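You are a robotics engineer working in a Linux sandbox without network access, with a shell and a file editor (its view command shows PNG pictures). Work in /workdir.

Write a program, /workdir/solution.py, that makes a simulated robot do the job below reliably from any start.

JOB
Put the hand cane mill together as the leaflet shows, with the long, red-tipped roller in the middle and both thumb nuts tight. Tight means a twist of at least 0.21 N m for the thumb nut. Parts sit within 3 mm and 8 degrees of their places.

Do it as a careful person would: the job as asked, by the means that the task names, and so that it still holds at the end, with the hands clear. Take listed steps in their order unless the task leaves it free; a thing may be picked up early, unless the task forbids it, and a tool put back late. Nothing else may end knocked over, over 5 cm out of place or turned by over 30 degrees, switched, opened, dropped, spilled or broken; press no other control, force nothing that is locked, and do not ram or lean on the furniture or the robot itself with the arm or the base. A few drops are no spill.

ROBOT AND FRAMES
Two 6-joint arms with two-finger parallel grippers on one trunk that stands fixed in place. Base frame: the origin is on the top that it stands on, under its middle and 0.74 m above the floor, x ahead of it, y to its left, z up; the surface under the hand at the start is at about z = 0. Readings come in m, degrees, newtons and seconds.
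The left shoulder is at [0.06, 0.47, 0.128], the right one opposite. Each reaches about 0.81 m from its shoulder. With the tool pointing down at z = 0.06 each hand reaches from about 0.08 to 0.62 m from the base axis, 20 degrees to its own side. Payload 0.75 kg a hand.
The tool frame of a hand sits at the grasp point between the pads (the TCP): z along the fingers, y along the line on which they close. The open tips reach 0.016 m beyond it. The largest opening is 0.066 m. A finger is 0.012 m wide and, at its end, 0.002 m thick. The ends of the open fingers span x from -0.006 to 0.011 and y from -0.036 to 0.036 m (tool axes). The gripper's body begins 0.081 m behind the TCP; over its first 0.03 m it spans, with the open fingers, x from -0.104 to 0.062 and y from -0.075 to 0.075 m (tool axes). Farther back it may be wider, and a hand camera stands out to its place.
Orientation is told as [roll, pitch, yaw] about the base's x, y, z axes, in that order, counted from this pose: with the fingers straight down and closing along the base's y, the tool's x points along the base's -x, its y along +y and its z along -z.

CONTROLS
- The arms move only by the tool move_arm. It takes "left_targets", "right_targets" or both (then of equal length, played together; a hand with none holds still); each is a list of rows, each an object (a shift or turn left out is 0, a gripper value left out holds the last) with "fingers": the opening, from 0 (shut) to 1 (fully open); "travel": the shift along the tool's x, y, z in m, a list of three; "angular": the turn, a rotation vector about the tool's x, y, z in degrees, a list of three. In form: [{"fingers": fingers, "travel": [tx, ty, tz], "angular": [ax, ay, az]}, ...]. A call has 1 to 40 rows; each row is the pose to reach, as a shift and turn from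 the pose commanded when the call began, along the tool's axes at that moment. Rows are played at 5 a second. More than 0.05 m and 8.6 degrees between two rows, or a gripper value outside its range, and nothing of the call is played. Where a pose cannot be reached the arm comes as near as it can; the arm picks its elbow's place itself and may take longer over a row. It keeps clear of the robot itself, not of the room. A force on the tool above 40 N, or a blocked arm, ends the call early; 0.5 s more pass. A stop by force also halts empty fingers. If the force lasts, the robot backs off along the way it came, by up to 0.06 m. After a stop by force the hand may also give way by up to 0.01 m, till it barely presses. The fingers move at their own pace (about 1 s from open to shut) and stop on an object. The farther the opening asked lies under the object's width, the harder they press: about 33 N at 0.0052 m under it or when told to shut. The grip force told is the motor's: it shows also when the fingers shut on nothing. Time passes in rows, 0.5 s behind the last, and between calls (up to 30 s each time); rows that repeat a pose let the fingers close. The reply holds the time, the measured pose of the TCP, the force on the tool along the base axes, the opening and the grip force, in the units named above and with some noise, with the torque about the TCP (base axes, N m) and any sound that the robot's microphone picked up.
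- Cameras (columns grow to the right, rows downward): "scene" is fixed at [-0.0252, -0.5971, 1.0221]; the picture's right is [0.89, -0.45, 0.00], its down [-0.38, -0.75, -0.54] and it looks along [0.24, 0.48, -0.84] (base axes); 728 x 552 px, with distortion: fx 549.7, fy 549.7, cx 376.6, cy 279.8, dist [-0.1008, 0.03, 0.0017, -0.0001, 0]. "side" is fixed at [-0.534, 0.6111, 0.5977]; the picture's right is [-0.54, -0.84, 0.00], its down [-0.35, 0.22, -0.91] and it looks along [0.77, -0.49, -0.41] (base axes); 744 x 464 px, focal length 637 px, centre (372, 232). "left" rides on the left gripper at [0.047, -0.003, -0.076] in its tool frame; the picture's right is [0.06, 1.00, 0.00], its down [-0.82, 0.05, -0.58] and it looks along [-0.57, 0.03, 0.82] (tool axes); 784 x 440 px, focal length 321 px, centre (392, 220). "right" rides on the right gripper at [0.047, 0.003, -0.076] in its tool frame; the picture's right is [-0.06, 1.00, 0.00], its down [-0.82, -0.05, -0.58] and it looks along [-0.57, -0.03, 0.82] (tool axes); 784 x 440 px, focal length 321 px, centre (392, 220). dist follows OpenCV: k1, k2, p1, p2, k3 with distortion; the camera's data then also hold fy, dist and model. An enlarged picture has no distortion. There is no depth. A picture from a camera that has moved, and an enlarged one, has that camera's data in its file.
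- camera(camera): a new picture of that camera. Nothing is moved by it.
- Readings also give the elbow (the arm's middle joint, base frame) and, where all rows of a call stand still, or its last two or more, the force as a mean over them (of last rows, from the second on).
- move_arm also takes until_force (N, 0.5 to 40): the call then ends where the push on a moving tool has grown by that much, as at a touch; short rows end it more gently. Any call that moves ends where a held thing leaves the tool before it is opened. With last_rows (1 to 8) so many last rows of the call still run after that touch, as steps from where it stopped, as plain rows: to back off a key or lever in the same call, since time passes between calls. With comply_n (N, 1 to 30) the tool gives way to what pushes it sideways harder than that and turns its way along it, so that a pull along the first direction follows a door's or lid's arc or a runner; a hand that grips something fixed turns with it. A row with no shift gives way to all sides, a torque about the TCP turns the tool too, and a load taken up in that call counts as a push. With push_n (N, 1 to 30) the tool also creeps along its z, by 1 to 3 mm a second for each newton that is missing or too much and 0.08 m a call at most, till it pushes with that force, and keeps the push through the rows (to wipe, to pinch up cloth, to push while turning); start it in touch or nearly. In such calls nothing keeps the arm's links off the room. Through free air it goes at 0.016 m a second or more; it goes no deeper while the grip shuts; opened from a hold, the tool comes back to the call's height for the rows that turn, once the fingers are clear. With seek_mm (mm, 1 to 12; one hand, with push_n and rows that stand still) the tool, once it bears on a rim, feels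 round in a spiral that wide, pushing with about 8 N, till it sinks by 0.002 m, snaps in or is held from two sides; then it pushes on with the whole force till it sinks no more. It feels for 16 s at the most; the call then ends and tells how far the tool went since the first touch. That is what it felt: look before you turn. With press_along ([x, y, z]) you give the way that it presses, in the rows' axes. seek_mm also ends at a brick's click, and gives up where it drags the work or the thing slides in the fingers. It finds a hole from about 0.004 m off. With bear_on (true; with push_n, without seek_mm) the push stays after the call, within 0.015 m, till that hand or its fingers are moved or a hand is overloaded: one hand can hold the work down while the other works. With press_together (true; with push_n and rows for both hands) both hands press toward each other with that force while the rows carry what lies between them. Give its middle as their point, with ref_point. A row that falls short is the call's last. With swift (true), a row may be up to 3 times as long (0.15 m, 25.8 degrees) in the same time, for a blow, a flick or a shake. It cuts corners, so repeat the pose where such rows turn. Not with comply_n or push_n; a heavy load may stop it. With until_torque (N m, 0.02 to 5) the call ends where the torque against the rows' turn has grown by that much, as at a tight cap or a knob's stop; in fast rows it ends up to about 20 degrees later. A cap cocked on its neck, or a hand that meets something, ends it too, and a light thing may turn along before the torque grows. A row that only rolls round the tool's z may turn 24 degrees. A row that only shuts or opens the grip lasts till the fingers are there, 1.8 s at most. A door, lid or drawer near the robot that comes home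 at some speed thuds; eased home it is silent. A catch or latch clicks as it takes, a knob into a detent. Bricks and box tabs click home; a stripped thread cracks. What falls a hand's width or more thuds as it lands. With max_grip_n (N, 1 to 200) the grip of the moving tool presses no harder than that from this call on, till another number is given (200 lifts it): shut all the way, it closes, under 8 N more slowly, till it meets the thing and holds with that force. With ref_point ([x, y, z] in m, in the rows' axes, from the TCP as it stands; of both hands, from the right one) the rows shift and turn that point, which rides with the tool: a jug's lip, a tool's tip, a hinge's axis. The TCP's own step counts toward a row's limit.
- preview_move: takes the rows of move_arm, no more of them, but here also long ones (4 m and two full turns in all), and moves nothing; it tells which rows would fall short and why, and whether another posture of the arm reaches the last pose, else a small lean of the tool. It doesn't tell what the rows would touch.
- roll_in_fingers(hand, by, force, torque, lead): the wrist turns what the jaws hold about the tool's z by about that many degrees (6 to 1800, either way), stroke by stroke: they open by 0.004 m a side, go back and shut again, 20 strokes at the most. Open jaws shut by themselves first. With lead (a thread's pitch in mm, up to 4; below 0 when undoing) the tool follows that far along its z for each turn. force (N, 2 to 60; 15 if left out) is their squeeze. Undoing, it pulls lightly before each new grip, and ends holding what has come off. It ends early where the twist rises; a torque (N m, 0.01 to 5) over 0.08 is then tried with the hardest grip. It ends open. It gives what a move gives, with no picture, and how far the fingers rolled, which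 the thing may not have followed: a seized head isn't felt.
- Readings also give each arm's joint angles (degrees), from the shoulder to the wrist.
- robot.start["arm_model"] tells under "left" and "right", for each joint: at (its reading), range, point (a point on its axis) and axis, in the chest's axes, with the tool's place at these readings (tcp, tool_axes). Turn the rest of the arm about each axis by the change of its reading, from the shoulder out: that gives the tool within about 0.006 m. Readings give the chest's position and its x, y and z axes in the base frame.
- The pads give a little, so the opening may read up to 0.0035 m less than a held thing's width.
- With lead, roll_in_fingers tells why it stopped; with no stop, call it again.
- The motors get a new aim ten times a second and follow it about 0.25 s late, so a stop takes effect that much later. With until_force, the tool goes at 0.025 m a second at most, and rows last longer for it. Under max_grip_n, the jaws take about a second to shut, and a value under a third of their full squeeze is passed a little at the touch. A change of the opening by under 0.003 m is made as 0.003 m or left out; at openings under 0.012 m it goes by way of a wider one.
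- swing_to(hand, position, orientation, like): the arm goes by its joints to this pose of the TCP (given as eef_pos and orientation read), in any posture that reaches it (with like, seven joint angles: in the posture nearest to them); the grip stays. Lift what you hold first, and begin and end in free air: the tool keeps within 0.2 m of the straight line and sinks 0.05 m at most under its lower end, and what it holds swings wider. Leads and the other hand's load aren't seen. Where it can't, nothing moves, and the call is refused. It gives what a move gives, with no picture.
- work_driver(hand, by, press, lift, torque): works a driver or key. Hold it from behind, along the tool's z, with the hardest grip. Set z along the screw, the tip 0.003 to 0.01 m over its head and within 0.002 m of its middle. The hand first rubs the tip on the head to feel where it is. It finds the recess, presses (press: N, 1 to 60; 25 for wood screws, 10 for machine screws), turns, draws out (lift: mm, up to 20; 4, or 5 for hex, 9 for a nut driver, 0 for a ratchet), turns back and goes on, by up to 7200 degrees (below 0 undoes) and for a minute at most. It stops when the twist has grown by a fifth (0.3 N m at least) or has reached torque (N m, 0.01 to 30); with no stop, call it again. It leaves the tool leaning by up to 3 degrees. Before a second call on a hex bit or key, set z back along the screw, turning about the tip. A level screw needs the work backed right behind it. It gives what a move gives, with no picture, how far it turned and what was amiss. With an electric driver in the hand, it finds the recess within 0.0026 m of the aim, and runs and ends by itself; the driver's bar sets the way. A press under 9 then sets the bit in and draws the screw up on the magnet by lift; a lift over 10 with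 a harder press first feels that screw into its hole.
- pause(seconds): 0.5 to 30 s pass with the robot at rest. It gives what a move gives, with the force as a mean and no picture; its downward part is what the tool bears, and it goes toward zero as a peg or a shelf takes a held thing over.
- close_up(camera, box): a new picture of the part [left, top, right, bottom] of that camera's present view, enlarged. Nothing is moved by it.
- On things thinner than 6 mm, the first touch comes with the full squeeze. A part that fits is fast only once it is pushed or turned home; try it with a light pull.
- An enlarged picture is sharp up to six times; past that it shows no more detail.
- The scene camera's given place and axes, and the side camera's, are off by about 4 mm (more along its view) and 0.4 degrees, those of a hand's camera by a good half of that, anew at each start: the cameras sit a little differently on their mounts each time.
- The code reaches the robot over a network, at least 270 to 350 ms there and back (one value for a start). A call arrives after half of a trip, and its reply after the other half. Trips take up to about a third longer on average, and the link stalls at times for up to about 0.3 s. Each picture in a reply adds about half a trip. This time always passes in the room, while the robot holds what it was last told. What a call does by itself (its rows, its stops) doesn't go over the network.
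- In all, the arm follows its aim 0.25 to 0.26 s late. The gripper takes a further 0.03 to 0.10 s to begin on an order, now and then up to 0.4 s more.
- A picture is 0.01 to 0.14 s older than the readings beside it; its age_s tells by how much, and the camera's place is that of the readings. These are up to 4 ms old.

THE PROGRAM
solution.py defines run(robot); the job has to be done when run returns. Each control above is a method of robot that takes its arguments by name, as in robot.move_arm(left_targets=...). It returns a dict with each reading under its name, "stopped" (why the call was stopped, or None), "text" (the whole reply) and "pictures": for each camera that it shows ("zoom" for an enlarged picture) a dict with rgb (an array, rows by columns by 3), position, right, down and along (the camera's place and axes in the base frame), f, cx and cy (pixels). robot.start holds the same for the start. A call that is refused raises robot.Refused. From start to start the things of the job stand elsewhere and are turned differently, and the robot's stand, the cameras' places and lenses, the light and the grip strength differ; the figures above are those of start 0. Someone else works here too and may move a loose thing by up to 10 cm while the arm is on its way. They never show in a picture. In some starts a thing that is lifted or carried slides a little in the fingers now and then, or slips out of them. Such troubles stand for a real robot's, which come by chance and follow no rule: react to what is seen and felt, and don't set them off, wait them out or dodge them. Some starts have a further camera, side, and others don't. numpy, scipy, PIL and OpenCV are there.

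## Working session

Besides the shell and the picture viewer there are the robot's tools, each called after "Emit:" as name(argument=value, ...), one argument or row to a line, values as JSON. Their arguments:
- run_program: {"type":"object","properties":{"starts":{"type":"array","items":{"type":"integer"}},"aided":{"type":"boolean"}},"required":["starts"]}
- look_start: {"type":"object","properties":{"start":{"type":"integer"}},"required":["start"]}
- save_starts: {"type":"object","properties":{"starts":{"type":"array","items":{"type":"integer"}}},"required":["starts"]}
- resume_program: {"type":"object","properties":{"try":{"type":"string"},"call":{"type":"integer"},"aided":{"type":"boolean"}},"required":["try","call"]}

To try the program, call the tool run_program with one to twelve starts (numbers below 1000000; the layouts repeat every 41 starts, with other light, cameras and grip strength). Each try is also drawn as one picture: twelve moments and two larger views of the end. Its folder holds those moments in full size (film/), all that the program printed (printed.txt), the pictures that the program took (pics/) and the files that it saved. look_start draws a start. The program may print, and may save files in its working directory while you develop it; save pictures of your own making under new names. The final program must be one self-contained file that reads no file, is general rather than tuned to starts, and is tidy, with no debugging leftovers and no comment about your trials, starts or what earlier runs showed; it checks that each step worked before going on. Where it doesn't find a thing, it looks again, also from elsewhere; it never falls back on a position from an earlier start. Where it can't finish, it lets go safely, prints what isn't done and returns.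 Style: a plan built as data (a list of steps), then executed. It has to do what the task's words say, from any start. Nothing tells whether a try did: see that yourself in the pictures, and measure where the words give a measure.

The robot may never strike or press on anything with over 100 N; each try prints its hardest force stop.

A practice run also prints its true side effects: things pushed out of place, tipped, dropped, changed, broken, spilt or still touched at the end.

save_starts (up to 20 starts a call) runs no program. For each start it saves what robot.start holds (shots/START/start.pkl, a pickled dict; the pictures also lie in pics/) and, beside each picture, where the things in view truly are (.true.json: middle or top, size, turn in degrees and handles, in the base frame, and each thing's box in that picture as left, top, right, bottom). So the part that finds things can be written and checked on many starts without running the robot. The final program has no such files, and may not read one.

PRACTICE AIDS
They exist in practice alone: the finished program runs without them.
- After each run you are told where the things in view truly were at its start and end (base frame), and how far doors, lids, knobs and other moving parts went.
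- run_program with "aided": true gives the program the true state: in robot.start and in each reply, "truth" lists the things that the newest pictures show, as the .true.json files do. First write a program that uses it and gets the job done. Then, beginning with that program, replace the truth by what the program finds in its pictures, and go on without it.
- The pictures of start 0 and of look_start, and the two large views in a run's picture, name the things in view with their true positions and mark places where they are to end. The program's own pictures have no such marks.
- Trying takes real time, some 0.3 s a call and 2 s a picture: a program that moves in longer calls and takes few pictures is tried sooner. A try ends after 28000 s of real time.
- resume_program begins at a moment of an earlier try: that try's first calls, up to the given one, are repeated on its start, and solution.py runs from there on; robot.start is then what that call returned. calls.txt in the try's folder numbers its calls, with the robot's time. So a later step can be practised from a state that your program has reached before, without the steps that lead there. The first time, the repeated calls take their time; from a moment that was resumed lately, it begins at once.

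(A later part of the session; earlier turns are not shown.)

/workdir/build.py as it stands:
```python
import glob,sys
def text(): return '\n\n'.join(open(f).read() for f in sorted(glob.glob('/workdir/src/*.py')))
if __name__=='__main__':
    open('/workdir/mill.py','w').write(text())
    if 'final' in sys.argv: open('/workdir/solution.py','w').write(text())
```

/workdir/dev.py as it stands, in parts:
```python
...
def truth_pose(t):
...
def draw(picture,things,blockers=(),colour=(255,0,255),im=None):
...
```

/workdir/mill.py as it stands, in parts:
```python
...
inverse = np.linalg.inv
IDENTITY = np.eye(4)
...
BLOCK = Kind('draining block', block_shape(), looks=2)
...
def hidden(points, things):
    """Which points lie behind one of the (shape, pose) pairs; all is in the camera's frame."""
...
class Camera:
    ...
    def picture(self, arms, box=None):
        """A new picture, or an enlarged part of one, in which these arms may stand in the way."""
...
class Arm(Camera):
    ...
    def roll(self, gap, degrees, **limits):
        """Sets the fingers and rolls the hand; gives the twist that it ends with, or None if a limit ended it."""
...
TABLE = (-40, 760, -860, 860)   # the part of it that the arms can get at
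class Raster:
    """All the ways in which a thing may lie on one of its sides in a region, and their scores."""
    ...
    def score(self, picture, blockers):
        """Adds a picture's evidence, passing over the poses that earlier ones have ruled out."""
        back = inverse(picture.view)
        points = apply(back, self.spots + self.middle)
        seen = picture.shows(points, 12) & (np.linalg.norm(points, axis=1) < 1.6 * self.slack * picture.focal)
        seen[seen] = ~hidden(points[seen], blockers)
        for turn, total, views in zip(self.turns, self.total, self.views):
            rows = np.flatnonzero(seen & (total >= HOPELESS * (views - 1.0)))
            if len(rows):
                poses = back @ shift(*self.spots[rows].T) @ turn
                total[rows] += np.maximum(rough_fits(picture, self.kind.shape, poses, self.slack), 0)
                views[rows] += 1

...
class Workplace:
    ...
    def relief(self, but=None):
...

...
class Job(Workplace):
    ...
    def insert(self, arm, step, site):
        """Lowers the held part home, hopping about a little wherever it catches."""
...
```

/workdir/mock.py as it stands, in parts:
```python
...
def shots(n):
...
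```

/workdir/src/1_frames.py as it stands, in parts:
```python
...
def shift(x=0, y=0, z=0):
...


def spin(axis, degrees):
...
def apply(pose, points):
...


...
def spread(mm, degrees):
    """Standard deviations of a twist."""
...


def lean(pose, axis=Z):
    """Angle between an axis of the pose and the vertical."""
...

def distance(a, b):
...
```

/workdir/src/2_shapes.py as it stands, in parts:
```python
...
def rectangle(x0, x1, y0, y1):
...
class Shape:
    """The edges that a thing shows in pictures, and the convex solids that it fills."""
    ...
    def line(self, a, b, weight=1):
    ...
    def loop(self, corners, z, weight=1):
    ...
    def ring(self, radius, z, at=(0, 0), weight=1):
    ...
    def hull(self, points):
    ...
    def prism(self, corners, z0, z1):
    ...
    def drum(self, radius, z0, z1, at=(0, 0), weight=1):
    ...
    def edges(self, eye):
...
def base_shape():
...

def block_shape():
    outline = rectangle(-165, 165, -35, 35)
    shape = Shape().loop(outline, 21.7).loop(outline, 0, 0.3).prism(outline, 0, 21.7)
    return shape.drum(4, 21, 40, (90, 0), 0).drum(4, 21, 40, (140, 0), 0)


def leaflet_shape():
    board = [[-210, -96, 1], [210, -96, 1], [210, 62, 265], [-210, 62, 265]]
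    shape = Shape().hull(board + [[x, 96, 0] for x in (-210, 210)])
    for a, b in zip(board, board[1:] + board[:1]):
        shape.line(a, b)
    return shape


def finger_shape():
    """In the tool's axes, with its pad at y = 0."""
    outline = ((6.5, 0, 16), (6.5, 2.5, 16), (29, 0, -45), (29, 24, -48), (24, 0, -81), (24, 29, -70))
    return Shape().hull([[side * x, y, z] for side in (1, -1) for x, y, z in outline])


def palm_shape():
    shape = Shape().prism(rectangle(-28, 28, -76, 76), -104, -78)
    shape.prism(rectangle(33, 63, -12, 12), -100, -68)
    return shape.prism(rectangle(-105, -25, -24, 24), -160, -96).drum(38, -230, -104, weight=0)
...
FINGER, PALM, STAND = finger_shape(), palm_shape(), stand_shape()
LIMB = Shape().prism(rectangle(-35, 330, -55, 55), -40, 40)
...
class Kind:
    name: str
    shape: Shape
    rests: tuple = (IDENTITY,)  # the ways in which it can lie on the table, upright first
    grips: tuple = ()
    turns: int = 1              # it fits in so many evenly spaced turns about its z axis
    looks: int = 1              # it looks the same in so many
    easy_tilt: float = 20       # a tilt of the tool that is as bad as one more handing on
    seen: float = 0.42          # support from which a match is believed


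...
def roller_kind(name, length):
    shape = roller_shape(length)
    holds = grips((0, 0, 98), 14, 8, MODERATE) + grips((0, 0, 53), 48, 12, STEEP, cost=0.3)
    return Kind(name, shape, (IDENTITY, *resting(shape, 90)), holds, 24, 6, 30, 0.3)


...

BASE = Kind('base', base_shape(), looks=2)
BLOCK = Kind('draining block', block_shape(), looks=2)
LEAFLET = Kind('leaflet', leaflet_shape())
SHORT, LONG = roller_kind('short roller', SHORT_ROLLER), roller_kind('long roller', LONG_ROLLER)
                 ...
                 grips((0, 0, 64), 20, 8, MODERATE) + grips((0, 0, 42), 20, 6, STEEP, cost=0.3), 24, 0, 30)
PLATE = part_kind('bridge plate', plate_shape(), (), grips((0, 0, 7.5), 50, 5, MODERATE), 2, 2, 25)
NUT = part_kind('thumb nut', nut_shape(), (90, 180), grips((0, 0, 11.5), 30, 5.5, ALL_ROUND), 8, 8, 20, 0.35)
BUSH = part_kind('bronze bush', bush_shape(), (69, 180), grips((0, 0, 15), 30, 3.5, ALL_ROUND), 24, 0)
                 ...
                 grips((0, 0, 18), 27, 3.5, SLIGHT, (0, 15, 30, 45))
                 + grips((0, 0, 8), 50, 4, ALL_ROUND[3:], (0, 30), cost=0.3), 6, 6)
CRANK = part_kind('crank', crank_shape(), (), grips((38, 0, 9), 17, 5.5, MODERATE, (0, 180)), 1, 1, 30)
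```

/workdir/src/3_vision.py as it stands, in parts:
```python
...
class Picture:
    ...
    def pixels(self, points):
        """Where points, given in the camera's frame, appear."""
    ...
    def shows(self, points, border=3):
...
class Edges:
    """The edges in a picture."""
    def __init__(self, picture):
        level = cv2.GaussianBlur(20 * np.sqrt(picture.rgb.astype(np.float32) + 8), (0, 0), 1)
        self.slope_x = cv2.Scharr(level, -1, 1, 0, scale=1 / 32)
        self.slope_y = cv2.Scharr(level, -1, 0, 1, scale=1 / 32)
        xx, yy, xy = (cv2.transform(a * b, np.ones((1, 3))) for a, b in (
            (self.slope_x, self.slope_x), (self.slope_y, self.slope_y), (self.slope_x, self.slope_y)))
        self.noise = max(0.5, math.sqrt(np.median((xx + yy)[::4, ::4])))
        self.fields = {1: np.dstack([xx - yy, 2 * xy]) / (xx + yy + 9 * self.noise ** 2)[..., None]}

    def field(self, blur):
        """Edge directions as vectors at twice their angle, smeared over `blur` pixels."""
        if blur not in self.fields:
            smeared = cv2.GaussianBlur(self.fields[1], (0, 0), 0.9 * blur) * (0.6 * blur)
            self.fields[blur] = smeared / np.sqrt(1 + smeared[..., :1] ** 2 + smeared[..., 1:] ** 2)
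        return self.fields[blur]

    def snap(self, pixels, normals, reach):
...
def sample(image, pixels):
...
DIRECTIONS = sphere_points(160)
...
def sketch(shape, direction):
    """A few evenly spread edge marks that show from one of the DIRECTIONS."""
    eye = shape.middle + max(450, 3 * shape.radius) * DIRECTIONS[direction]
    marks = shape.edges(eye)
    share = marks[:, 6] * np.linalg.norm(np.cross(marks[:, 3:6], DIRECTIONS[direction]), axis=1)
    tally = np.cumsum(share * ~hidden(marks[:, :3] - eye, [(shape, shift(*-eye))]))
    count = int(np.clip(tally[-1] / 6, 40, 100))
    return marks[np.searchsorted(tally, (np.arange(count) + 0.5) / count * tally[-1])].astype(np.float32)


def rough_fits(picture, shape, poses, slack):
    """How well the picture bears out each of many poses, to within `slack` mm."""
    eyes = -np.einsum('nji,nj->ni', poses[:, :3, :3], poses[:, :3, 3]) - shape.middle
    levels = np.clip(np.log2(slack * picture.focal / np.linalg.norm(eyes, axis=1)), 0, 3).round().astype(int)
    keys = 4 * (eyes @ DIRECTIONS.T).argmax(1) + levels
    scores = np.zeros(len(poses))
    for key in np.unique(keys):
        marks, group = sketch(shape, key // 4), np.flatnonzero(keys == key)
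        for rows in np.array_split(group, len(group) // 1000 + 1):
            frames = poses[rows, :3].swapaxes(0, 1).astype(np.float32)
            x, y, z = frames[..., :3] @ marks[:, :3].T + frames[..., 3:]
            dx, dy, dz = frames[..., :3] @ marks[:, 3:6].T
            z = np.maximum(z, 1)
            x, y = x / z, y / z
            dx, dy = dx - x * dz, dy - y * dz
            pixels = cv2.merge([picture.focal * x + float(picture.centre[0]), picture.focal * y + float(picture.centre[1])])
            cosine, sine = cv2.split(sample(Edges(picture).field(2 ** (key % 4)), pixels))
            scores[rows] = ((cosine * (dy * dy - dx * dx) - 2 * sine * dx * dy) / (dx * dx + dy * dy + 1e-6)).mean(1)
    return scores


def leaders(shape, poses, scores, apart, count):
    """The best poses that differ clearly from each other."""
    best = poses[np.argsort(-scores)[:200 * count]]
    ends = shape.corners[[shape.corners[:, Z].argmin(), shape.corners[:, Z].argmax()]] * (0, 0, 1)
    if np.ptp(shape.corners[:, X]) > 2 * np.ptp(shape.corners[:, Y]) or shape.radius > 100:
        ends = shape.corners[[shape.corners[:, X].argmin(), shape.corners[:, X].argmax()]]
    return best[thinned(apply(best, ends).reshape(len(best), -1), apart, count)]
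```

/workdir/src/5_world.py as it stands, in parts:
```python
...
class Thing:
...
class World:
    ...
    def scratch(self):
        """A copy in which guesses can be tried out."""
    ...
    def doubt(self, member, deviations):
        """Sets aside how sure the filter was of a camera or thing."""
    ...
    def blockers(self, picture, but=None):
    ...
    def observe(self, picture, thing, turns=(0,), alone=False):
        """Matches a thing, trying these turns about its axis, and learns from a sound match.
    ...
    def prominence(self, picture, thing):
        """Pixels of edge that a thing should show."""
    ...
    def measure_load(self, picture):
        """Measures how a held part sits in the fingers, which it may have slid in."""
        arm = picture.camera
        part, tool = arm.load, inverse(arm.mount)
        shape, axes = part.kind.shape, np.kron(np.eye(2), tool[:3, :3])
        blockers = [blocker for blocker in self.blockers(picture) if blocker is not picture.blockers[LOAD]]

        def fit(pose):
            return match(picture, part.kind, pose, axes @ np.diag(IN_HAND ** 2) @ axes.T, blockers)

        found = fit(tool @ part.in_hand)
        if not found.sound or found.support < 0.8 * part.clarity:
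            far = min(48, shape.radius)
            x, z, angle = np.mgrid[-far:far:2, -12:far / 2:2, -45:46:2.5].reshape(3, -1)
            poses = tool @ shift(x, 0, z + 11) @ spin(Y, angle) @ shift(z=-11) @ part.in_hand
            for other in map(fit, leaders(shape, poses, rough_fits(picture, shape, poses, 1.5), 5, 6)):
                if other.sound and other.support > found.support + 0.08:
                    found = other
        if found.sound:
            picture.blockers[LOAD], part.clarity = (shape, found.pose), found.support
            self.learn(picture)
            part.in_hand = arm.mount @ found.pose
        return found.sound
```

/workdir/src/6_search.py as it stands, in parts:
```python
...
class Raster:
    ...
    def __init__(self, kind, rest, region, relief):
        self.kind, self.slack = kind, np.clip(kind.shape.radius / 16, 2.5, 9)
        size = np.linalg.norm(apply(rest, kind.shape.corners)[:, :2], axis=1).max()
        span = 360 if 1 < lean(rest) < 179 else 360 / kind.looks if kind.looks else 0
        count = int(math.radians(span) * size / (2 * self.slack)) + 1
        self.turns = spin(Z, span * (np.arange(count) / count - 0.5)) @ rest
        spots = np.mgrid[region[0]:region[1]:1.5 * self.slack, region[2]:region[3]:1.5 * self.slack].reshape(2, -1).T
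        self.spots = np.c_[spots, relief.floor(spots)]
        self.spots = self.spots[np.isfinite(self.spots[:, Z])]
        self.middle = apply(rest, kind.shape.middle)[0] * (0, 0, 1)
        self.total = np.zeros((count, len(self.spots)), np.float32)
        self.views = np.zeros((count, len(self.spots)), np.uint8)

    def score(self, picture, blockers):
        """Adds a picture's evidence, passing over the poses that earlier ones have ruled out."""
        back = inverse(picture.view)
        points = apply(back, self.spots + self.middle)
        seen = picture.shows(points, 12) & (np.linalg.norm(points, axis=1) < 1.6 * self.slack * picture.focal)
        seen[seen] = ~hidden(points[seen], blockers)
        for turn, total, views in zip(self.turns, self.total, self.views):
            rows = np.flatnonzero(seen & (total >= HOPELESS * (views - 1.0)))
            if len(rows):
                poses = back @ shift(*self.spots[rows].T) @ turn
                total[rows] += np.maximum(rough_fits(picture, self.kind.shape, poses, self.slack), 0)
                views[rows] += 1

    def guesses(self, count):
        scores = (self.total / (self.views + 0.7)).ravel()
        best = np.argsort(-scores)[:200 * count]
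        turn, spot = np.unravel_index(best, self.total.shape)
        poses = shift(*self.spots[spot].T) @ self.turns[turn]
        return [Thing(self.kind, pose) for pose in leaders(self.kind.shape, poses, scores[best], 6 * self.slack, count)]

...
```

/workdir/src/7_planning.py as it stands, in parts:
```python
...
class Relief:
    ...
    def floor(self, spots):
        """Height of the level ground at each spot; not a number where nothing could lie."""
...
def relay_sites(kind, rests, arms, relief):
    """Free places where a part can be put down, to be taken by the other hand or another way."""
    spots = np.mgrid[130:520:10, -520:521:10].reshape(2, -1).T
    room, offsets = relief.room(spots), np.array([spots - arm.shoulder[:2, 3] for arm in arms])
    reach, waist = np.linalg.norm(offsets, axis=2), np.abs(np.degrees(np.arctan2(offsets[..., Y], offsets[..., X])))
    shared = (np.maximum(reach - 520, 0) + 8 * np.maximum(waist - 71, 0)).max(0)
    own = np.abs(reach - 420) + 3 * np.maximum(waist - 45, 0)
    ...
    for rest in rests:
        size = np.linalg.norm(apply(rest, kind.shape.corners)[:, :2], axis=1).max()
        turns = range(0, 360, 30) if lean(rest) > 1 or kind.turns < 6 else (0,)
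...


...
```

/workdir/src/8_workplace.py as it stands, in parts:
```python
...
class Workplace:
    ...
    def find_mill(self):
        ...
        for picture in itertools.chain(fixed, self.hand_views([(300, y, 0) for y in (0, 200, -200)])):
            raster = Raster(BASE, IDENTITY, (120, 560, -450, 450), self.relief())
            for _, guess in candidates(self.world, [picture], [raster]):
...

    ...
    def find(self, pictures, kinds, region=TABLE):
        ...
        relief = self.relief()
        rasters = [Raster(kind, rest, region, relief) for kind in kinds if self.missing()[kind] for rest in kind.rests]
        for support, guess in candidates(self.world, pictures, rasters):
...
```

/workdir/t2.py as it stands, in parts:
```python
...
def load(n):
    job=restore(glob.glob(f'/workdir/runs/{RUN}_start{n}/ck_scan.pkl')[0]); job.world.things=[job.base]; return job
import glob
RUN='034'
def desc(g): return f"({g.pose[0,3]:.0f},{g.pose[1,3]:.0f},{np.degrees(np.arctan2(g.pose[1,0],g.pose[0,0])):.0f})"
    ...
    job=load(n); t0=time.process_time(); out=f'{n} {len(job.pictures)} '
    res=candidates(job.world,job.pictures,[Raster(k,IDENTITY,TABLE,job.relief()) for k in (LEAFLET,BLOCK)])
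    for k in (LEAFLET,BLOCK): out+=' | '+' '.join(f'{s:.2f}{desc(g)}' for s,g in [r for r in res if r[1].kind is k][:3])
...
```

View /workdir/tmp/v.jpg

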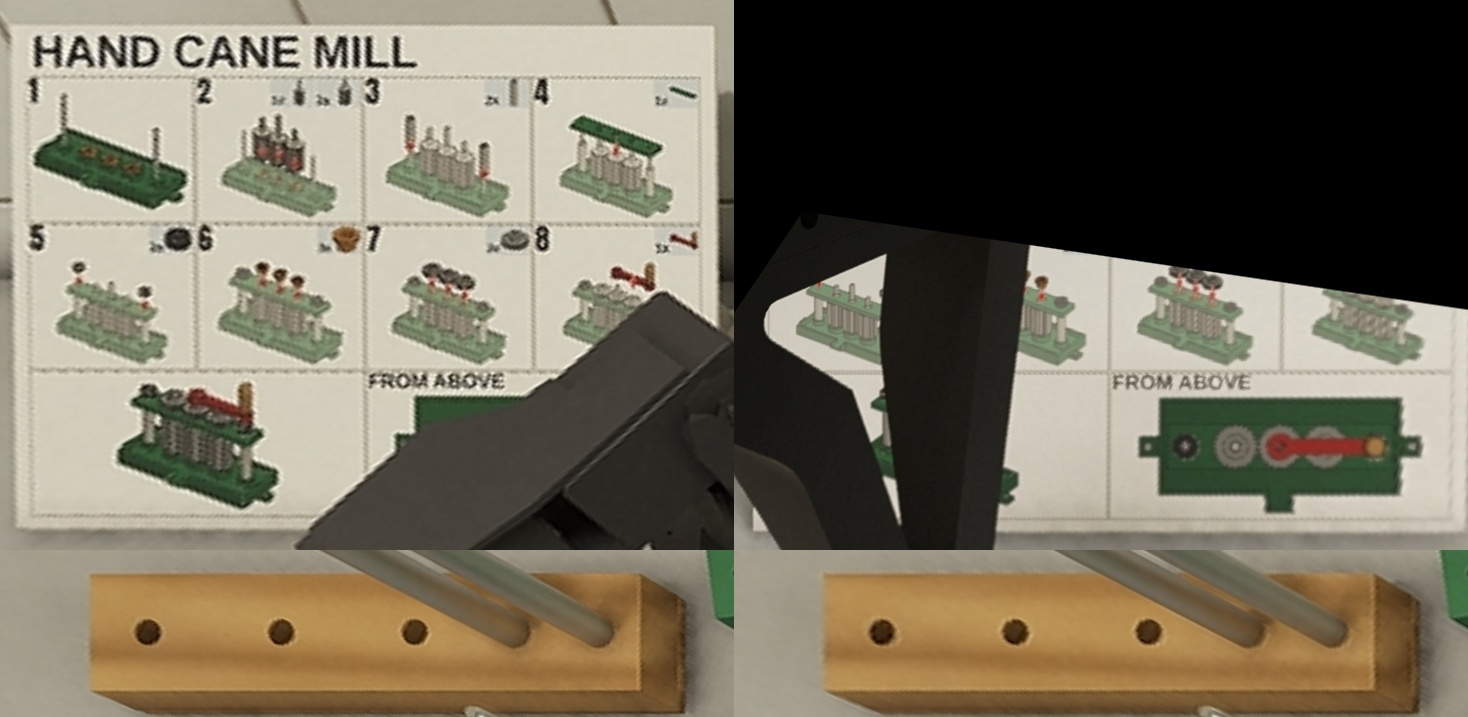

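```bash
cd /workdir; python3 - <<'E'
p='/workdir/src/2_shapes.py'; s=open(p).read()
a=s.index("def block_shape():"); b=s.index("def finger_shape():")
s=s[:a]+'''def block_shape():
    outline = rectangle(-165, 165, -35, 35)
    shape = Shape().loop(outline, 21.7).loop(outline, 0, 0.3).prism(outline, 0, 21.7)
    for x in (-130, -50, 30):
        shape.ring(7.7, 21.7, (x, 0), 3)
    return shape.drum(4, 21, 40, (90, 0), 0).drum(4, 21, 40, (140, 0), 0)


def leaflet_shape():
    """A board that leans back on a prop, with a grid of drawings on it."""
    def on_board(points):
        return apply(shift(0, -96, 1) @ spin(X, 59.1), np.insert(points, Z, 0, -1))

    board = on_board(rectangle(-210, 210, 2, 306))
    shape = Shape().hull(np.r_[board, [[x, 96, 0] for x in (-210, 210)]])
    rules = ([[(-202, y), (202, y)] for y in (10.4, 98.6, 186, 273.8)]
             + [[(x, 98.6 if abs(x) == 101 else 10.4), (x, 273.8)] for x in (-202, -101, 0, 101, 202)])
    for a, b in [*zip(board, np.roll(board, 1, 0)), *on_board(np.array(rules))]:
        shape.line(a, b)
    return shape


'''+s[b:]
s=s.replace("block_shape(), looks=2)","block_shape())")
open(p,'w').write(s)
p='/workdir/src/3_vision.py'; s=open(p).read()
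s=s.replace('''[..., None]}

    def field''','''[..., None]}
        self.clear = np.ones(xx.shape, np.float32)  # where the robot does not block the view
        for shape, pose in picture.blockers:
            for solid in shape.solids * (shape in (FINGER, PALM, LIMB)):
                corners = apply(pose, solid.points)
                if corners[:, Z].min() > 0:
                    cv2.fillConvexPoly(self.clear, cv2.convexHull(picture.pixels(corners).astype(np.int32)), 0)

    def field''')
s=s.replace('''    """How well the picture bears out each of many poses, to within `slack` mm."""''','''    """How well the picture bears out each of many poses, to within `slack` mm, and the share that shows."""''')
s=s.replace("scores = np.zeros(len(poses))","edges, scores, shares = Edges(picture), np.zeros(len(poses)), np.zeros(len(poses))")
a=s.index("            cosine, sine = cv2.split("); b=s.index("def leaders(")
s=s[:a]+'''            (cosine, sine), clear = cv2.split(sample(edges.field(2 ** (key % 4)), pixels)), sample(edges.clear, pixels)
            agreement = (cosine * (dy * dy - dx * dx) - 2 * sine * dx * dy) / (dx * dx + dy * dy + 1e-6)
            scores[rows], shares[rows] = (clear * agreement).mean(1), clear.mean(1)
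    return scores, shares


'''+s[b:]
open(p,'w').write(s)
p='/workdir/src/5_world.py'; s=open(p).read()
s=s.replace("rough_fits(picture, shape, poses, 1.5), 5, 6)","rough_fits(picture, shape, poses, 1.5)[0], 5, 6)")
open(p,'w').write(s)
p='/workdir/src/6_search.py'; s=open(p).read()
s=s.replace("self.views = np.zeros((count, len(self.spots)), np.uint8)","self.views = np.zeros_like(self.total)")
s=s.replace("""                total[rows] += np.maximum(rough_fits(picture, self.kind.shape, poses, self.slack), 0)
                views[rows] += 1
""","""                scores, shares = rough_fits(picture, self.kind.shape, poses, self.slack)
                total[rows] += np.maximum(scores, 0)
                views[rows] += shares
""").replace("(self.views + 0.7)","(self.views + 1.5)").replace("(views - 1.0)","(views - 1)")
open(p,'w').write(s)
E
python3 build.py
python3 - <<'E'
s=open('/workdir/t2.py').read()
s=s.replace("job.world.things=[job.base]; return job","""job.world.things=[job.base]
    for p in job.pictures: p.blockers=[(min((FINGER,PALM,LIMB),key=lambda q:abs(q.radius-s.radius)),x) for s,x in p.blockers]
    return job""")
open('/workdir/t2.py','w').write(s)
E
python3 t2.py 0 1 2 4 6 7 > tmp/a.txt & python3 t2.py 8 9 13 16 21 > tmp/b.txt; wait; sort -n tmp/a.txt tmp/b.txt
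```

```text
0 32  | 0.67(633,-111,-84) 0.59(444,-131,96) 0.22(419,4,100) | 0.79(428,264,-90) 0.29(540,-779,3) 0.27(500,-158,-88) [0.425, 0.265] 27.8s
1 32  | 0.60(615,-5,-95) 0.33(271,31,91) 0.21(270,-10,87) | 0.72(412,277,-92) 0.32(500,666,-180) 0.31(554,666,-3) [0.411, 0.278] 27.4s
2 29  | 0.72(446,18,91) 0.71(446,-23,91) 0.65(629,128,-88) | 0.36(480,868,180) 0.34(485,869,-0) 0.31(338,854,-180) [0.399, 0.522] 25.8s
4 32  | 0.65(646,-133,-88) 0.59(458,-199,92) 0.48(757,-860,43) | 0.37(514,-860,-168) 0.35(510,-870,0) 0.33(324,-871,180) [0.409, 0.136] 27.6s
6 32  | 0.54(649,12,-88) 0.54(649,13,-88) 0.31(622,4,-100) | 0.29(500,-725,-168) 0.24(554,-698,3) 0.22(540,-698,174) [0.425, 0.315] 31.2s
7 30  | 0.66(92,381,180) 0.63(106,382,180) 0.57(639,-16,-90) | 0.31(527,746,-180) 0.28(527,760,9) 0.27(568,760,3) [0.436, 0.379] 25.7s
8 31  | 0.55(638,-11,-87) 0.24(149,4,96) 0.15(-40,-738,127) | 0.33(500,-752,174) 0.31(540,-752,3) 0.30(539,-789,180) [0.443, 0.291] 28.5s
9 32  | 0.61(651,228,-90) 0.42(730,827,135) 0.09(-13,409,113) | 0.28(514,220,-95) 0.27(529,186,90) 0.26(500,139,-88) [0.435, 0.505] 26.2s
13 32  | 0.61(547,-19,-88) 0.58(511,355,90) 0.11(216,112,100) | 0.34(458,674,1) 0.26(540,666,-3) 0.26(419,679,3) [0.325, 0.265] 28.9s
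16 32  | 0.67(480,342,90) 0.64(534,-176,-92) 0.21(298,58,96) | 0.22(635,841,82) 0.18(608,814,-95) 0.18(594,854,95) [0.34, 0.143] 29.7s
21 31  | 0.55(632,-177,-89) 0.50(758,-848,43) 0.49(757,-821,21) | 0.35(350,-870,0) 0.33(497,-869,0) 0.32(333,-870,-180) [0.421, 0.137] 28.1s
```

```bash
cd /workdir; cat > t3.py <<'E'
from t2 import *
for n in (2,8):
    job=load(n); w=job.world; t=[t for t in shots(n)[1] if t['name']=='draining block'][0]; P=truth_pose(t)
    for slack in (9,5,3):
        o=[]
        for p in job.pictures:
            b=inverse(p.view)
            if p.shows(apply(b@P,BLOCK.shape.middle)).all():
                s,sh=rough_fits(p,BLOCK.shape,(b@P)[None],slack); o.append(f'{p.camera.name[:2]}{s[0]:.2f}/{sh[0]:.1f}')
        print(n,slack,' '.join(o))
    r=Raster(BLOCK,IDENTITY,TABLE,job.relief())
    for p in job.pictures: r.score(p,w.blockers(p))
    sc=r.total/(r.views+1.5); i=distance(r.spots,P[:3,3]).argmin(); print(sc[:,i].max(),r.views[sc[:,i].argmax(),i],sc.max(),(sc>sc[:,i].max()).sum(),(r.views>3).mean(),len(r.turns))
E
python3 t3.py
```

```text
2 9 le0.00/0.0 ri0.41/1.0 ri0.36/0.8 ri0.42/0.9 ri0.32/0.9 ri0.39/1.0 le0.03/0.0 le0.23/0.5 le0.49/1.0 sc0.49/1.0 sc0.50/1.0 si0.09/0.5 si0.13/0.5 si0.10/0.5 si0.10/0.5
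2 5 le0.00/0.0 ri0.30/1.0 ri0.23/0.8 ri0.31/0.9 ri0.21/0.9 ri0.30/1.0 le0.02/0.0 le0.19/0.5 le0.40/1.0 sc0.44/1.0 sc0.44/1.0 si0.09/0.5 si0.14/0.5 si0.10/0.5 si0.12/0.5
2 3 le0.00/0.0 ri0.30/1.0 ri0.23/0.8 ri0.31/0.9 ri0.21/0.9 ri0.30/1.0 le0.01/0.0 le0.19/0.5 le0.40/1.0 sc0.30/1.0 sc0.30/1.0 si0.08/0.5 si0.11/0.5 si0.10/0.5 si0.12/0.5
0.2645956 7.4937506 0.39419392 2794 0.18424618472979445 59
8 9 le0.00/0.0 le0.00/0.0 le0.04/0.1 ri0.33/0.7 ri0.01/0.0 ri0.08/0.2 ri0.47/1.0 le0.15/0.4 le0.43/0.8 le0.23/0.3 sc0.07/0.2 sc0.07/0.2 sc0.06/0.2 si0.24/1.0 si0.22/1.0 si0.11/0.8 si0.20/1.0 si0.19/1.0
8 5 le0.01/0.0 le0.00/0.0 le0.03/0.1 ri0.33/0.7 ri0.01/0.0 ri0.08/0.2 ri0.41/1.0 le0.27/0.4 le0.53/0.8 le0.23/0.3 sc0.06/0.2 sc0.06/0.2 sc0.06/0.2 si0.24/1.0 si0.26/1.0 si0.16/0.8 si0.25/1.0 si0.23/1.0
8 3 le0.01/0.0 le0.00/0.0 le0.03/0.1 ri0.31/0.7 ri0.01/0.0 ri0.07/0.2 ri0.41/1.0 le0.27/0.4 le0.53/0.8 le0.19/0.3 sc0.05/0.2 sc0.06/0.2 sc0.05/0.2 si0.23/1.0 si0.25/1.0 si0.16/0.8 si0.23/1.0 si0.23/1.0
0.30017298 7.7694435 0.40931338 2938 0.3444122544882177 59
```

```bash
cd /workdir; python3 - <<'E'
p='/workdir/src/2_shapes.py'; s=open(p).read()
s=s.replace("    looks: int = 1              # it looks the same in so many\n","    period: float = 360         # the range of turns in which it has to be looked for\n")
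s=s.replace("holds, 24, 6, 30, 0.3)","holds, 24, 60, 30, 0.3)").replace("base_shape(), looks=2)","base_shape(), period=180)")
s=s.replace("LEAFLET = Kind('leaflet', leaflet_shape())","LEAFLET = Kind('leaflet', leaflet_shape(), (spin(Z, -90),), period=100)")
s=s.replace("MODERATE), 2, 2, 25)","MODERATE), 2, 180, 25)").replace("ALL_ROUND), 8, 8, 20, 0.35)","ALL_ROUND), 8, 45, 20, 0.35)").replace("cost=0.3), 6, 6)","cost=0.3), 6, 60)").replace("(0, 180)), 1, 1, 30)","(0, 180)), 1, 360, 30)")
open(p,'w').write(s)
E
cat > src/6_search.py <<'E'
# ---------------------------------------------------------------- searching the table

TABLE = (-40, 740, -820, 840)   # the part of it that the arms can get at
HOPELESS = 0.12                 # mean rough fit under which a pose is given up


class Raster:
    """Many poses that a thing may have, each a turn at a spot, and how well pictures bear them out."""

    def __init__(self, kind, turns, spots, slack):
        self.kind, self.turns, self.spots, self.slack = kind, turns, spots, slack
        self.total = np.zeros(np.broadcast_shapes(turns.shape[:2], (1, len(spots))), np.float32)
        self.views = np.zeros_like(self.total)

    @classmethod
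    def covering(cls, kind, rest, region, relief):
        """All the ways in which a thing may lie on one of its sides in a region."""
        slack = np.clip(kind.shape.radius / 16, 2.5, 9)
        span = 360 if 1 < lean(rest) < 179 else kind.period
        count = int(math.radians(span) * sweep(kind, rest) / (2 * slack)) + 1
        spots = np.mgrid[region[0]:region[1]:1.5 * slack, region[2]:region[3]:1.5 * slack].reshape(2, -1).T
        spots = np.c_[spots, relief.floor(spots)]
        turns = spin(Z, span * (np.arange(count)[:, None] / count - 0.5)) @ rest
        return cls(kind, turns, spots[np.isfinite(spots[:, Z])], slack)

    def finer(self):
        """A raster round the best poses of this one."""
        best = self.best(40)
        step = 0.55 * self.slack
        grid = np.mgrid[-1:2, -1:2, 0:1].reshape(3, -1).T * step
        spots = (best[:, None, :3, 3] + grid).reshape(-1, 3)
        turns = np.repeat(shift(*-best[:, :3, 3].T) @ best, len(grid), 0)
        angles = np.arange(-1, 2)[:, None] * math.degrees(1.2 * step / sweep(self.kind, turns[0]))
        return Raster(self.kind, spin(Z, angles) @ turns, spots, self.slack / 2.5)

    def poses(self, turn, spot):
        poses = np.broadcast_to(self.turns, self.total.shape + (4, 4))[turn, spot]
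        poses[:, :3, 3] += self.spots[spot]
        return poses

    def score(self, picture, blockers):
        """Adds a picture's evidence, passing over the poses that earlier ones have ruled out."""
        back = inverse(picture.view)
        points = apply(back, self.spots + apply(self.turns[0, 0], self.kind.shape.middle) * (0, 0, 1))
        seen = picture.shows(points, 12) & (points[:, Z] < self.kind.shape.radius * picture.focal / 10)
        seen[seen] = ~hidden(points[seen], blockers)
        turn, spot = np.nonzero(seen & (self.total >= HOPELESS * (self.views - 1)))
        for start in range(0, len(turn), 30000):
            rows = turn[start:start + 30000], spot[start:start + 30000]
            scores, shares = rough_fits(picture, self.kind.shape, back @ self.poses(*rows), self.slack)
            self.total[rows] += np.maximum(scores, 0)
            self.views[rows] += shares

    def best(self, count):
        scores = (self.total / (self.views + 1.5)).ravel()
        best = np.argsort(-scores)[:200 * count]
        poses = self.poses(*np.unravel_index(best, self.total.shape))
        return leaders(self.kind.shape, poses, scores[best], self.kind.shape.radius / 3, count)


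def sweep(kind, rest):
    """How far a thing reaches out from the spot on which it rests."""
    return np.linalg.norm((kind.shape.corners @ rest[:3, :3].T + rest[:3, 3])[:, :2], axis=1).max()


def candidates(world, pictures, rasters):
    """Things that the pictures may show, each with its support, the likeliest first."""
    for finer in (False, True):
        rasters = [raster.finer() if finer else raster for raster in rasters]
        for picture in pictures:
            blockers = world.blockers(picture)
            for raster in rasters:
                raster.score(picture, blockers)
    trial, supports, chosen = world.scratch(), {}, {}
    for raster in rasters:
        for pose in raster.best(5):
            guess = Thing(raster.kind, pose)
            trial.doubt(guess, spread((raster.slack + 1, raster.slack + 1, 0.3), (0.2, 0.2, 4)))
            supports[guess] = []
            chosen[guess] = sorted(pictures, key=lambda picture: -world.prominence(picture, guess))[:4]
    for picture in pictures:
        for guess, found in supports.items():
            if picture in chosen[guess]:
                result = trial.observe(picture, guess, alone=True)
                if result.length > 50:
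                    found.append(result.support)
    ranked = [(sum(found) / (len(found) + 0.15), guess) for guess, found in supports.items()]
    return sorted(ranked, key=lambda pair: pair[1].kind.seen - pair[0])
E
sed -i 's/Raster(kind, rest, region, relief)/Raster.covering(kind, rest, region, relief)/; s/Raster(BASE, IDENTITY,/Raster.covering(BASE, IDENTITY,/' src/8_workplace.py; sed -i 's/size = np.linalg.norm(apply(rest, kind.shape.corners)\[:, :2\], axis=1).max()/size = sweep(kind, rest)/' src/7_planning.py
sed -i 's/Raster(k,IDENTITY,TABLE/Raster.covering(k,k.rests[0],TABLE/' t2.py; python3 build.py
python3 t2.py 0 1 2 4 6 7 > tmp/a.txt & python3 t2.py 8 9 13 16 21 > tmp/b.txt; wait; sort -n tmp/a.txt tmp/b.txt; python3 -m cProfile -s tottime t2.py 0 | head -22 | cut -c1-130
```

```text
0 32  | 0.67(633,-111,-84) 0.40(642,-211,-84) 0.37(621,-10,-85) | 0.79(428,265,-90) 0.62(428,282,90) 0.21(540,-739,1) [0.425, 0.265] 14.6s
1 32  | 0.62(615,-4,-95) 0.44(274,832,-145) 0.42(624,95,-95) | 0.72(412,277,-92) 0.33(392,-50,-90) 0.27(392,-78,93) [0.411, 0.278] 14.7s
2 29  | 0.65(629,127,-88) 0.47(626,228,-88) 0.40(632,25,-88) | 0.72(394,523,-85) 0.56(392,543,95) 0.40(397,504,95) [0.399, 0.522] 12.5s
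4 32  | 0.65(646,-133,-88) 0.43(644,-32,-88) 0.40(645,-234,-88) | 0.76(412,133,-87) 0.30(522,-825,-1) 0.27(500,-91,-90) [0.409, 0.136] 12.5s
6 32  | 0.54(649,12,-88) 0.26(648,103,-97) 0.23(676,206,-99) | 0.26(478,-685,1) 0.26(518,-685,1) 0.23(563,-680,-176) [0.425, 0.315] 14.7s
7 30  | 0.57(639,-15,-90) 0.35(640,87,-90) 0.05(203,-307,-123) | 0.28(473,44,-80) 0.28(478,30,97) 0.25(527,751,-178) [0.436, 0.379] 13.8s
8 31  | 0.56(638,-12,-88) 0.42(632,88,-88) 0.36(626,193,-87) | 0.25(540,-739,-176) 0.21(536,-752,1) 0.17(293,-82,80) [0.443, 0.291] 15.1s
9 32  | 0.61(650,228,-91) 0.56(652,222,-90) 0.41(647,129,-90) | 0.26(500,143,-93) 0.26(509,215,-97) 0.22(451,220,-103) [0.435, 0.505] 14.7s
13 32  | 0.61(547,-19,-88) 0.37(549,-115,-88) 0.37(540,84,-89) | 0.24(419,620,-180) 0.19(365,-46,86) 0.18(365,-82,-88) [0.325, 0.265] 14.9s
16 32  | 0.64(534,-176,-92) 0.42(530,-275,-92) 0.41(537,-74,-92) | 0.66(338,144,-90) 0.26(383,-208,-90) 0.25(383,-136,88) [0.34, 0.143] 14.9s
21 31  | 0.55(631,-177,-89) 0.20(50,138,-90) 0.20(50,73,-90) | 0.70(419,137,-83) 0.18(428,-199,-97) 0.15(428,-145,-93) [0.421, 0.137] 13.7s
0 32  | 0.67(633,-111,-84) 0.40(642,-211,-84) 0.37(621,-10,-85) | 0.79(428,265,-90) 0.62(428,282,90) 0.21(540,-739,1) [0.425, 0.26
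         2111317 function calls (2095985 primitive calls) in 16.311 seconds

   Ordered by: internal time

   ncalls  tottime  percall  cumtime  percall filename:lineno(function)
    14352    5.196    0.000    5.196    0.000 {remap}
      147    3.227    0.022   11.491    0.078 mill.py:648(rough_fits)
    41952    0.971    0.000    0.971    0.000 {method 'reduce' of 'numpy.ufunc' objects}
      199    0.745    0.004    0.745    0.004 {GaussianBlur}
     5502    0.496    0.000    0.496    0.000 {split}
    10738    0.448    0.000    0.946    0.000 mill.py:184(pierce)
     5616    0.441    0.000    1.040    0.000 mill.py:470(field)
       78    0.235    0.003    0.792    0.010 mill.py:455(__init__)
      128    0.225    0.002   12.518    0.098 mill.py:1062(score)
      582    0.206    0.000    1.267    0.002 mill.py:503(hidden)
     1719    0.176    0.000    0.176    0.000 {method 'argmax' of 'numpy.ndarray' objects}
     4312    0.136    0.000    0.392    0.000 mill.py:482(<genexpr>)
       40    0.125    0.003    0.678    0.017 mill.py:545(search)
    12981    0.119    0.000    0.162    0.000 _index_tricks_impl.py:344(__getitem__)
      156    0.118    0.001    0.118    0.001 {Scharr}
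      539    0.114    0.000    0.738    0.001 mill.py:477(snap)
```

```bash
cd /workdir; python3 - <<'E'
p='/workdir/src/6_search.py'; s=open(p).read()
s=s.replace("best = self.best(40)","best = self.best(200)")
s=s.replace("""        scores = (self.total / (self.views + 1.5)).ravel()
        best = np.argsort(-scores)[:200 * count]
        poses = self.poses(*np.unravel_index(best, self.total.shape))
        return leaders(self.kind.shape, poses, scores[best], self.kind.shape.radius / 3, count)
""","""        scores = self.total / (self.views + 1.5)
        poses = self.poses(scores.argmax(0), np.arange(len(self.spots)))
        return leaders(self.kind.shape, poses, scores.max(0), min(25, self.kind.shape.radius / 3), count)
""")
open(p,'w').write(s)
p='/workdir/src/3_vision.py'; s=open(p).read()
s=s.replace("best = poses[np.argsort(-scores)[:200 * count]]","best = poses[np.argsort(-scores)[:4000]]")
s=s.replace("""    share = marks[:, 6] * np.linalg.norm(np.cross(marks[:, 3:6], DIRECTIONS[direction]), axis=1)
    tally = np.cumsum(share * ~hidden(marks[:, :3] - eye, [(shape, shift(*-eye))]))
    count = int(np.clip(tally[-1] / 6, 40, 100))
""","""    marks = marks[~hidden(marks[:, :3] - eye, [(shape, shift(*-eye))])]
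    share = marks[:, 6] * np.linalg.norm(np.cross(marks[:, 3:6], DIRECTIONS[direction]), axis=1)
    parallel = np.abs(marks[:, 3:6] @ DIRECTIONS.T).argmax(1)
    tally = np.cumsum(share / np.sqrt(np.maximum(np.bincount(parallel, share), 0.12 * share.sum()))[parallel])
    count = int(np.clip(share.sum() / 8, 36, 70))
""").replace("A few evenly spread edge marks that show from one of the DIRECTIONS.","A few edge marks that show from one of the DIRECTIONS; long parallel edges get less than their share.")
open(p,'w').write(s)
E
python3 build.py
python3 t2.py 0 1 2 4 6 7 > tmp/a.txt & python3 t2.py 8 9 13 16 21 > tmp/b.txt; wait; sort -n tmp/a.txt tmp/b.txt
```

```text
0 32  | 0.69(633,-113,-85) 0.67(633,-111,-84) 0.67(634,-110,-84) | 0.79(428,265,-90) 0.38(536,-779,180) 0.36(568,-775,172) [0.425, 0.265] 12.3s
1 32  | 0.59(616,-2,-95) 0.58(616,-4,-95) 0.58(615,-4,-95) | 0.72(412,277,-92) 0.72(413,278,-92) 0.54(417,377,88) [0.411, 0.278] 13.0s
2 29  | 0.65(626,103,-91) 0.65(629,127,-88) 0.64(627,126,-88) | 0.72(394,523,-85) 0.56(392,543,95) 0.17(289,179,-82) [0.399, 0.522] 10.7s
4 32  | 0.66(647,-137,-88) 0.65(645,-135,-88) 0.65(646,-133,-88) | 0.76(412,133,-87) 0.15(298,-172,-82) 0.14(644,-802,36) [0.409, 0.136] 10.6s
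6 32  | 0.54(649,11,-88) 0.54(649,13,-88) 0.53(649,16,-88) | 0.77(425,314,-90) 0.33(545,-728,-180) 0.33(543,-732,-180) [0.425, 0.315] 11.0s
7 30  | 0.57(638,-16,-90) 0.56(640,-11,-90) 0.56(636,-14,-90) | 0.75(434,382,-92) 0.29(505,760,-176) 0.27(505,728,178) [0.436, 0.379] 10.7s
8 31  | 0.55(638,-12,-88) 0.55(639,-11,-87) 0.42(632,88,-88) | 0.19(306,-24,-101) 0.18(716,827,78) 0.17(707,809,78) [0.443, 0.291] 12.0s
9 32  | 0.61(650,226,-91) 0.61(652,230,-90) 0.60(650,228,-90) | 0.25(505,211,-99) 0.21(451,215,-103) 0.19(298,130,-82) [0.435, 0.505] 12.6s
13 32  | 0.61(547,-19,-88) 0.55(549,-2,-88) 0.55(555,-22,-90) | 0.27(392,697,-180) 0.25(473,697,172) 0.25(424,683,-178) [0.325, 0.265] 12.0s
16 32  | 0.65(535,-173,-92) 0.63(534,-176,-92) 0.42(530,-275,-92) | 0.66(338,144,-90) 0.24(622,814,-93) 0.19(617,822,84) [0.34, 0.143] 10.5s
21 31  | 0.55(631,-178,-89) 0.55(632,-179,-89) 0.54(632,-175,-89) | 0.70(419,137,-83) 0.30(568,571,180) 0.29(573,567,180) [0.421, 0.137] 9.6s
```

```bash
cd /workdir; cat > t3.py <<'E'
from t2 import *
for n in (8,9,13):
    job=load(n); w=job.world; t=[t for t in shots(n)[1] if t['name']=='draining block'][0]; P=truth_pose(t)
    r=Raster.covering(BLOCK,IDENTITY,TABLE,job.relief())
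    for k in range(2):
        for p in job.pictures: r.score(p,w.blockers(p))
        sc=r.total/(r.views+1.5); near=np.flatnonzero(distance(r.spots,P[:3,3])<14)
        if len(near):
            i=near[sc[:,near].max(0).argmax()]; j=sc[:,i].argmax(); print(n,sc[j,i],r.views[j,i],r.poses(np.array([j]),np.array([i]))[0,:2].ravel(),sc.max(),(sc.max(0)>sc[j,i]).sum())
        else: print('none')
        print([desc(Thing(BLOCK,p)) for p in r.best(6)])
        r=r.finer()
    print(t)
E
python3 t3.py
```

```text
8 0.29056638 7.8 [ -0.19   0.98   0.   446.    -0.98  -0.19   0.   287.  ] 0.41781685 287
['(716,827,76)', '(702,827,82)', '(702,814,76)', '(716,800,76)', '(730,814,76)', '(702,706,-101)']
8 0.22302869 7.828572 [ -0.22   0.98   0.   450.95  -0.98  -0.22   0.   287.  ] 0.29621845 308
['(306,-24,-101)', '(725,814,76)', '(716,827,78)', '(298,-24,-82)', '(707,809,78)', '(298,26,-86)']
{'name': 'draining block', 'centre': [0.443, 0.291, 0.02], 'size': [0.33, 0.07, 0.04], 'yaw': -89.0, 'tilt': 0, 'foot_top_z': [0.0, 0.04], 'box': [359, 130, 652, 198]}
9 0.24837229 11.270647 [ -0.19   0.98   0.   446.    -0.98  -0.19   0.   503.  ] 0.38775972 381
['(514,220,-101)', '(500,206,-101)', '(460,233,-107)', '(446,166,-101)', '(446,220,-101)', '(500,138,-82)']
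none
['(306,125,-103)', '(505,211,-99)', '(451,215,-103)', '(320,192,70)', '(298,130,-82)', '(532,305,70)']
{'name': 'draining block', 'centre': [0.435, 0.505, 0.02], 'size': [0.33, 0.07, 0.04], 'yaw': -102.0, 'tilt': 0, 'foot_top_z': [0.0, 0.04], 'box': [401, 116, 667, 209]}
13 0.18713665 12.110743 [  0.03   1.     0.   324.5   -1.     0.03   0.   273.5 ] 0.43461925 1429
['(540,665,-21)', '(473,692,174)', '(460,692,168)', '(446,678,-174)', '(473,652,-156)', '(473,706,168)']
none
['(482,687,-180)', '(473,697,172)', '(365,-82,-88)', '(424,683,-178)', '(383,687,-180)', '(401,701,174)']
{'name': 'draining block', 'centre': [0.325, 0.265, 0.02], 'size': [0.33, 0.07, 0.04], 'yaw': -90.0, 'tilt': 0, 'foot_top_z': [0.0, 0.04], 'box': [0, 0, 385, 38]}
```

```bash
cd /workdir; cat > t3.py <<'E'
from t2 import *
n=13
job=load(n); w=job.world; t=[t for t in shots(n)[1] if t['name']=='draining block'][0]; P=truth_pose(t); ims=[]
for p in job.pictures:
    b=inverse(p.view)
    if p.shows(apply(b@P,BLOCK.shape.middle)).all():
        s,sh=rough_fits(p,BLOCK.shape,(b@P)[None],9); im=draw(p,[(BLOCK.shape,b@P)]); im[Edges(p).clear==0]//=2
        im=cv2.resize(im,(490,290),interpolation=cv2.INTER_AREA); cv2.putText(im,f'{p.camera.name} {s[0]:.2f}/{sh[0]:.1f}',(5,20),0,.7,(0,255,255),2); ims.append(im)
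ims=(ims+[0*ims[0]]*16)[:16]
cv2.imwrite('tmp/v.jpg',np.vstack([np.hstack(ims[i:i+4]) for i in range(0,16,4)]))
E
python3 t3.py
```

```text
(no output)
```

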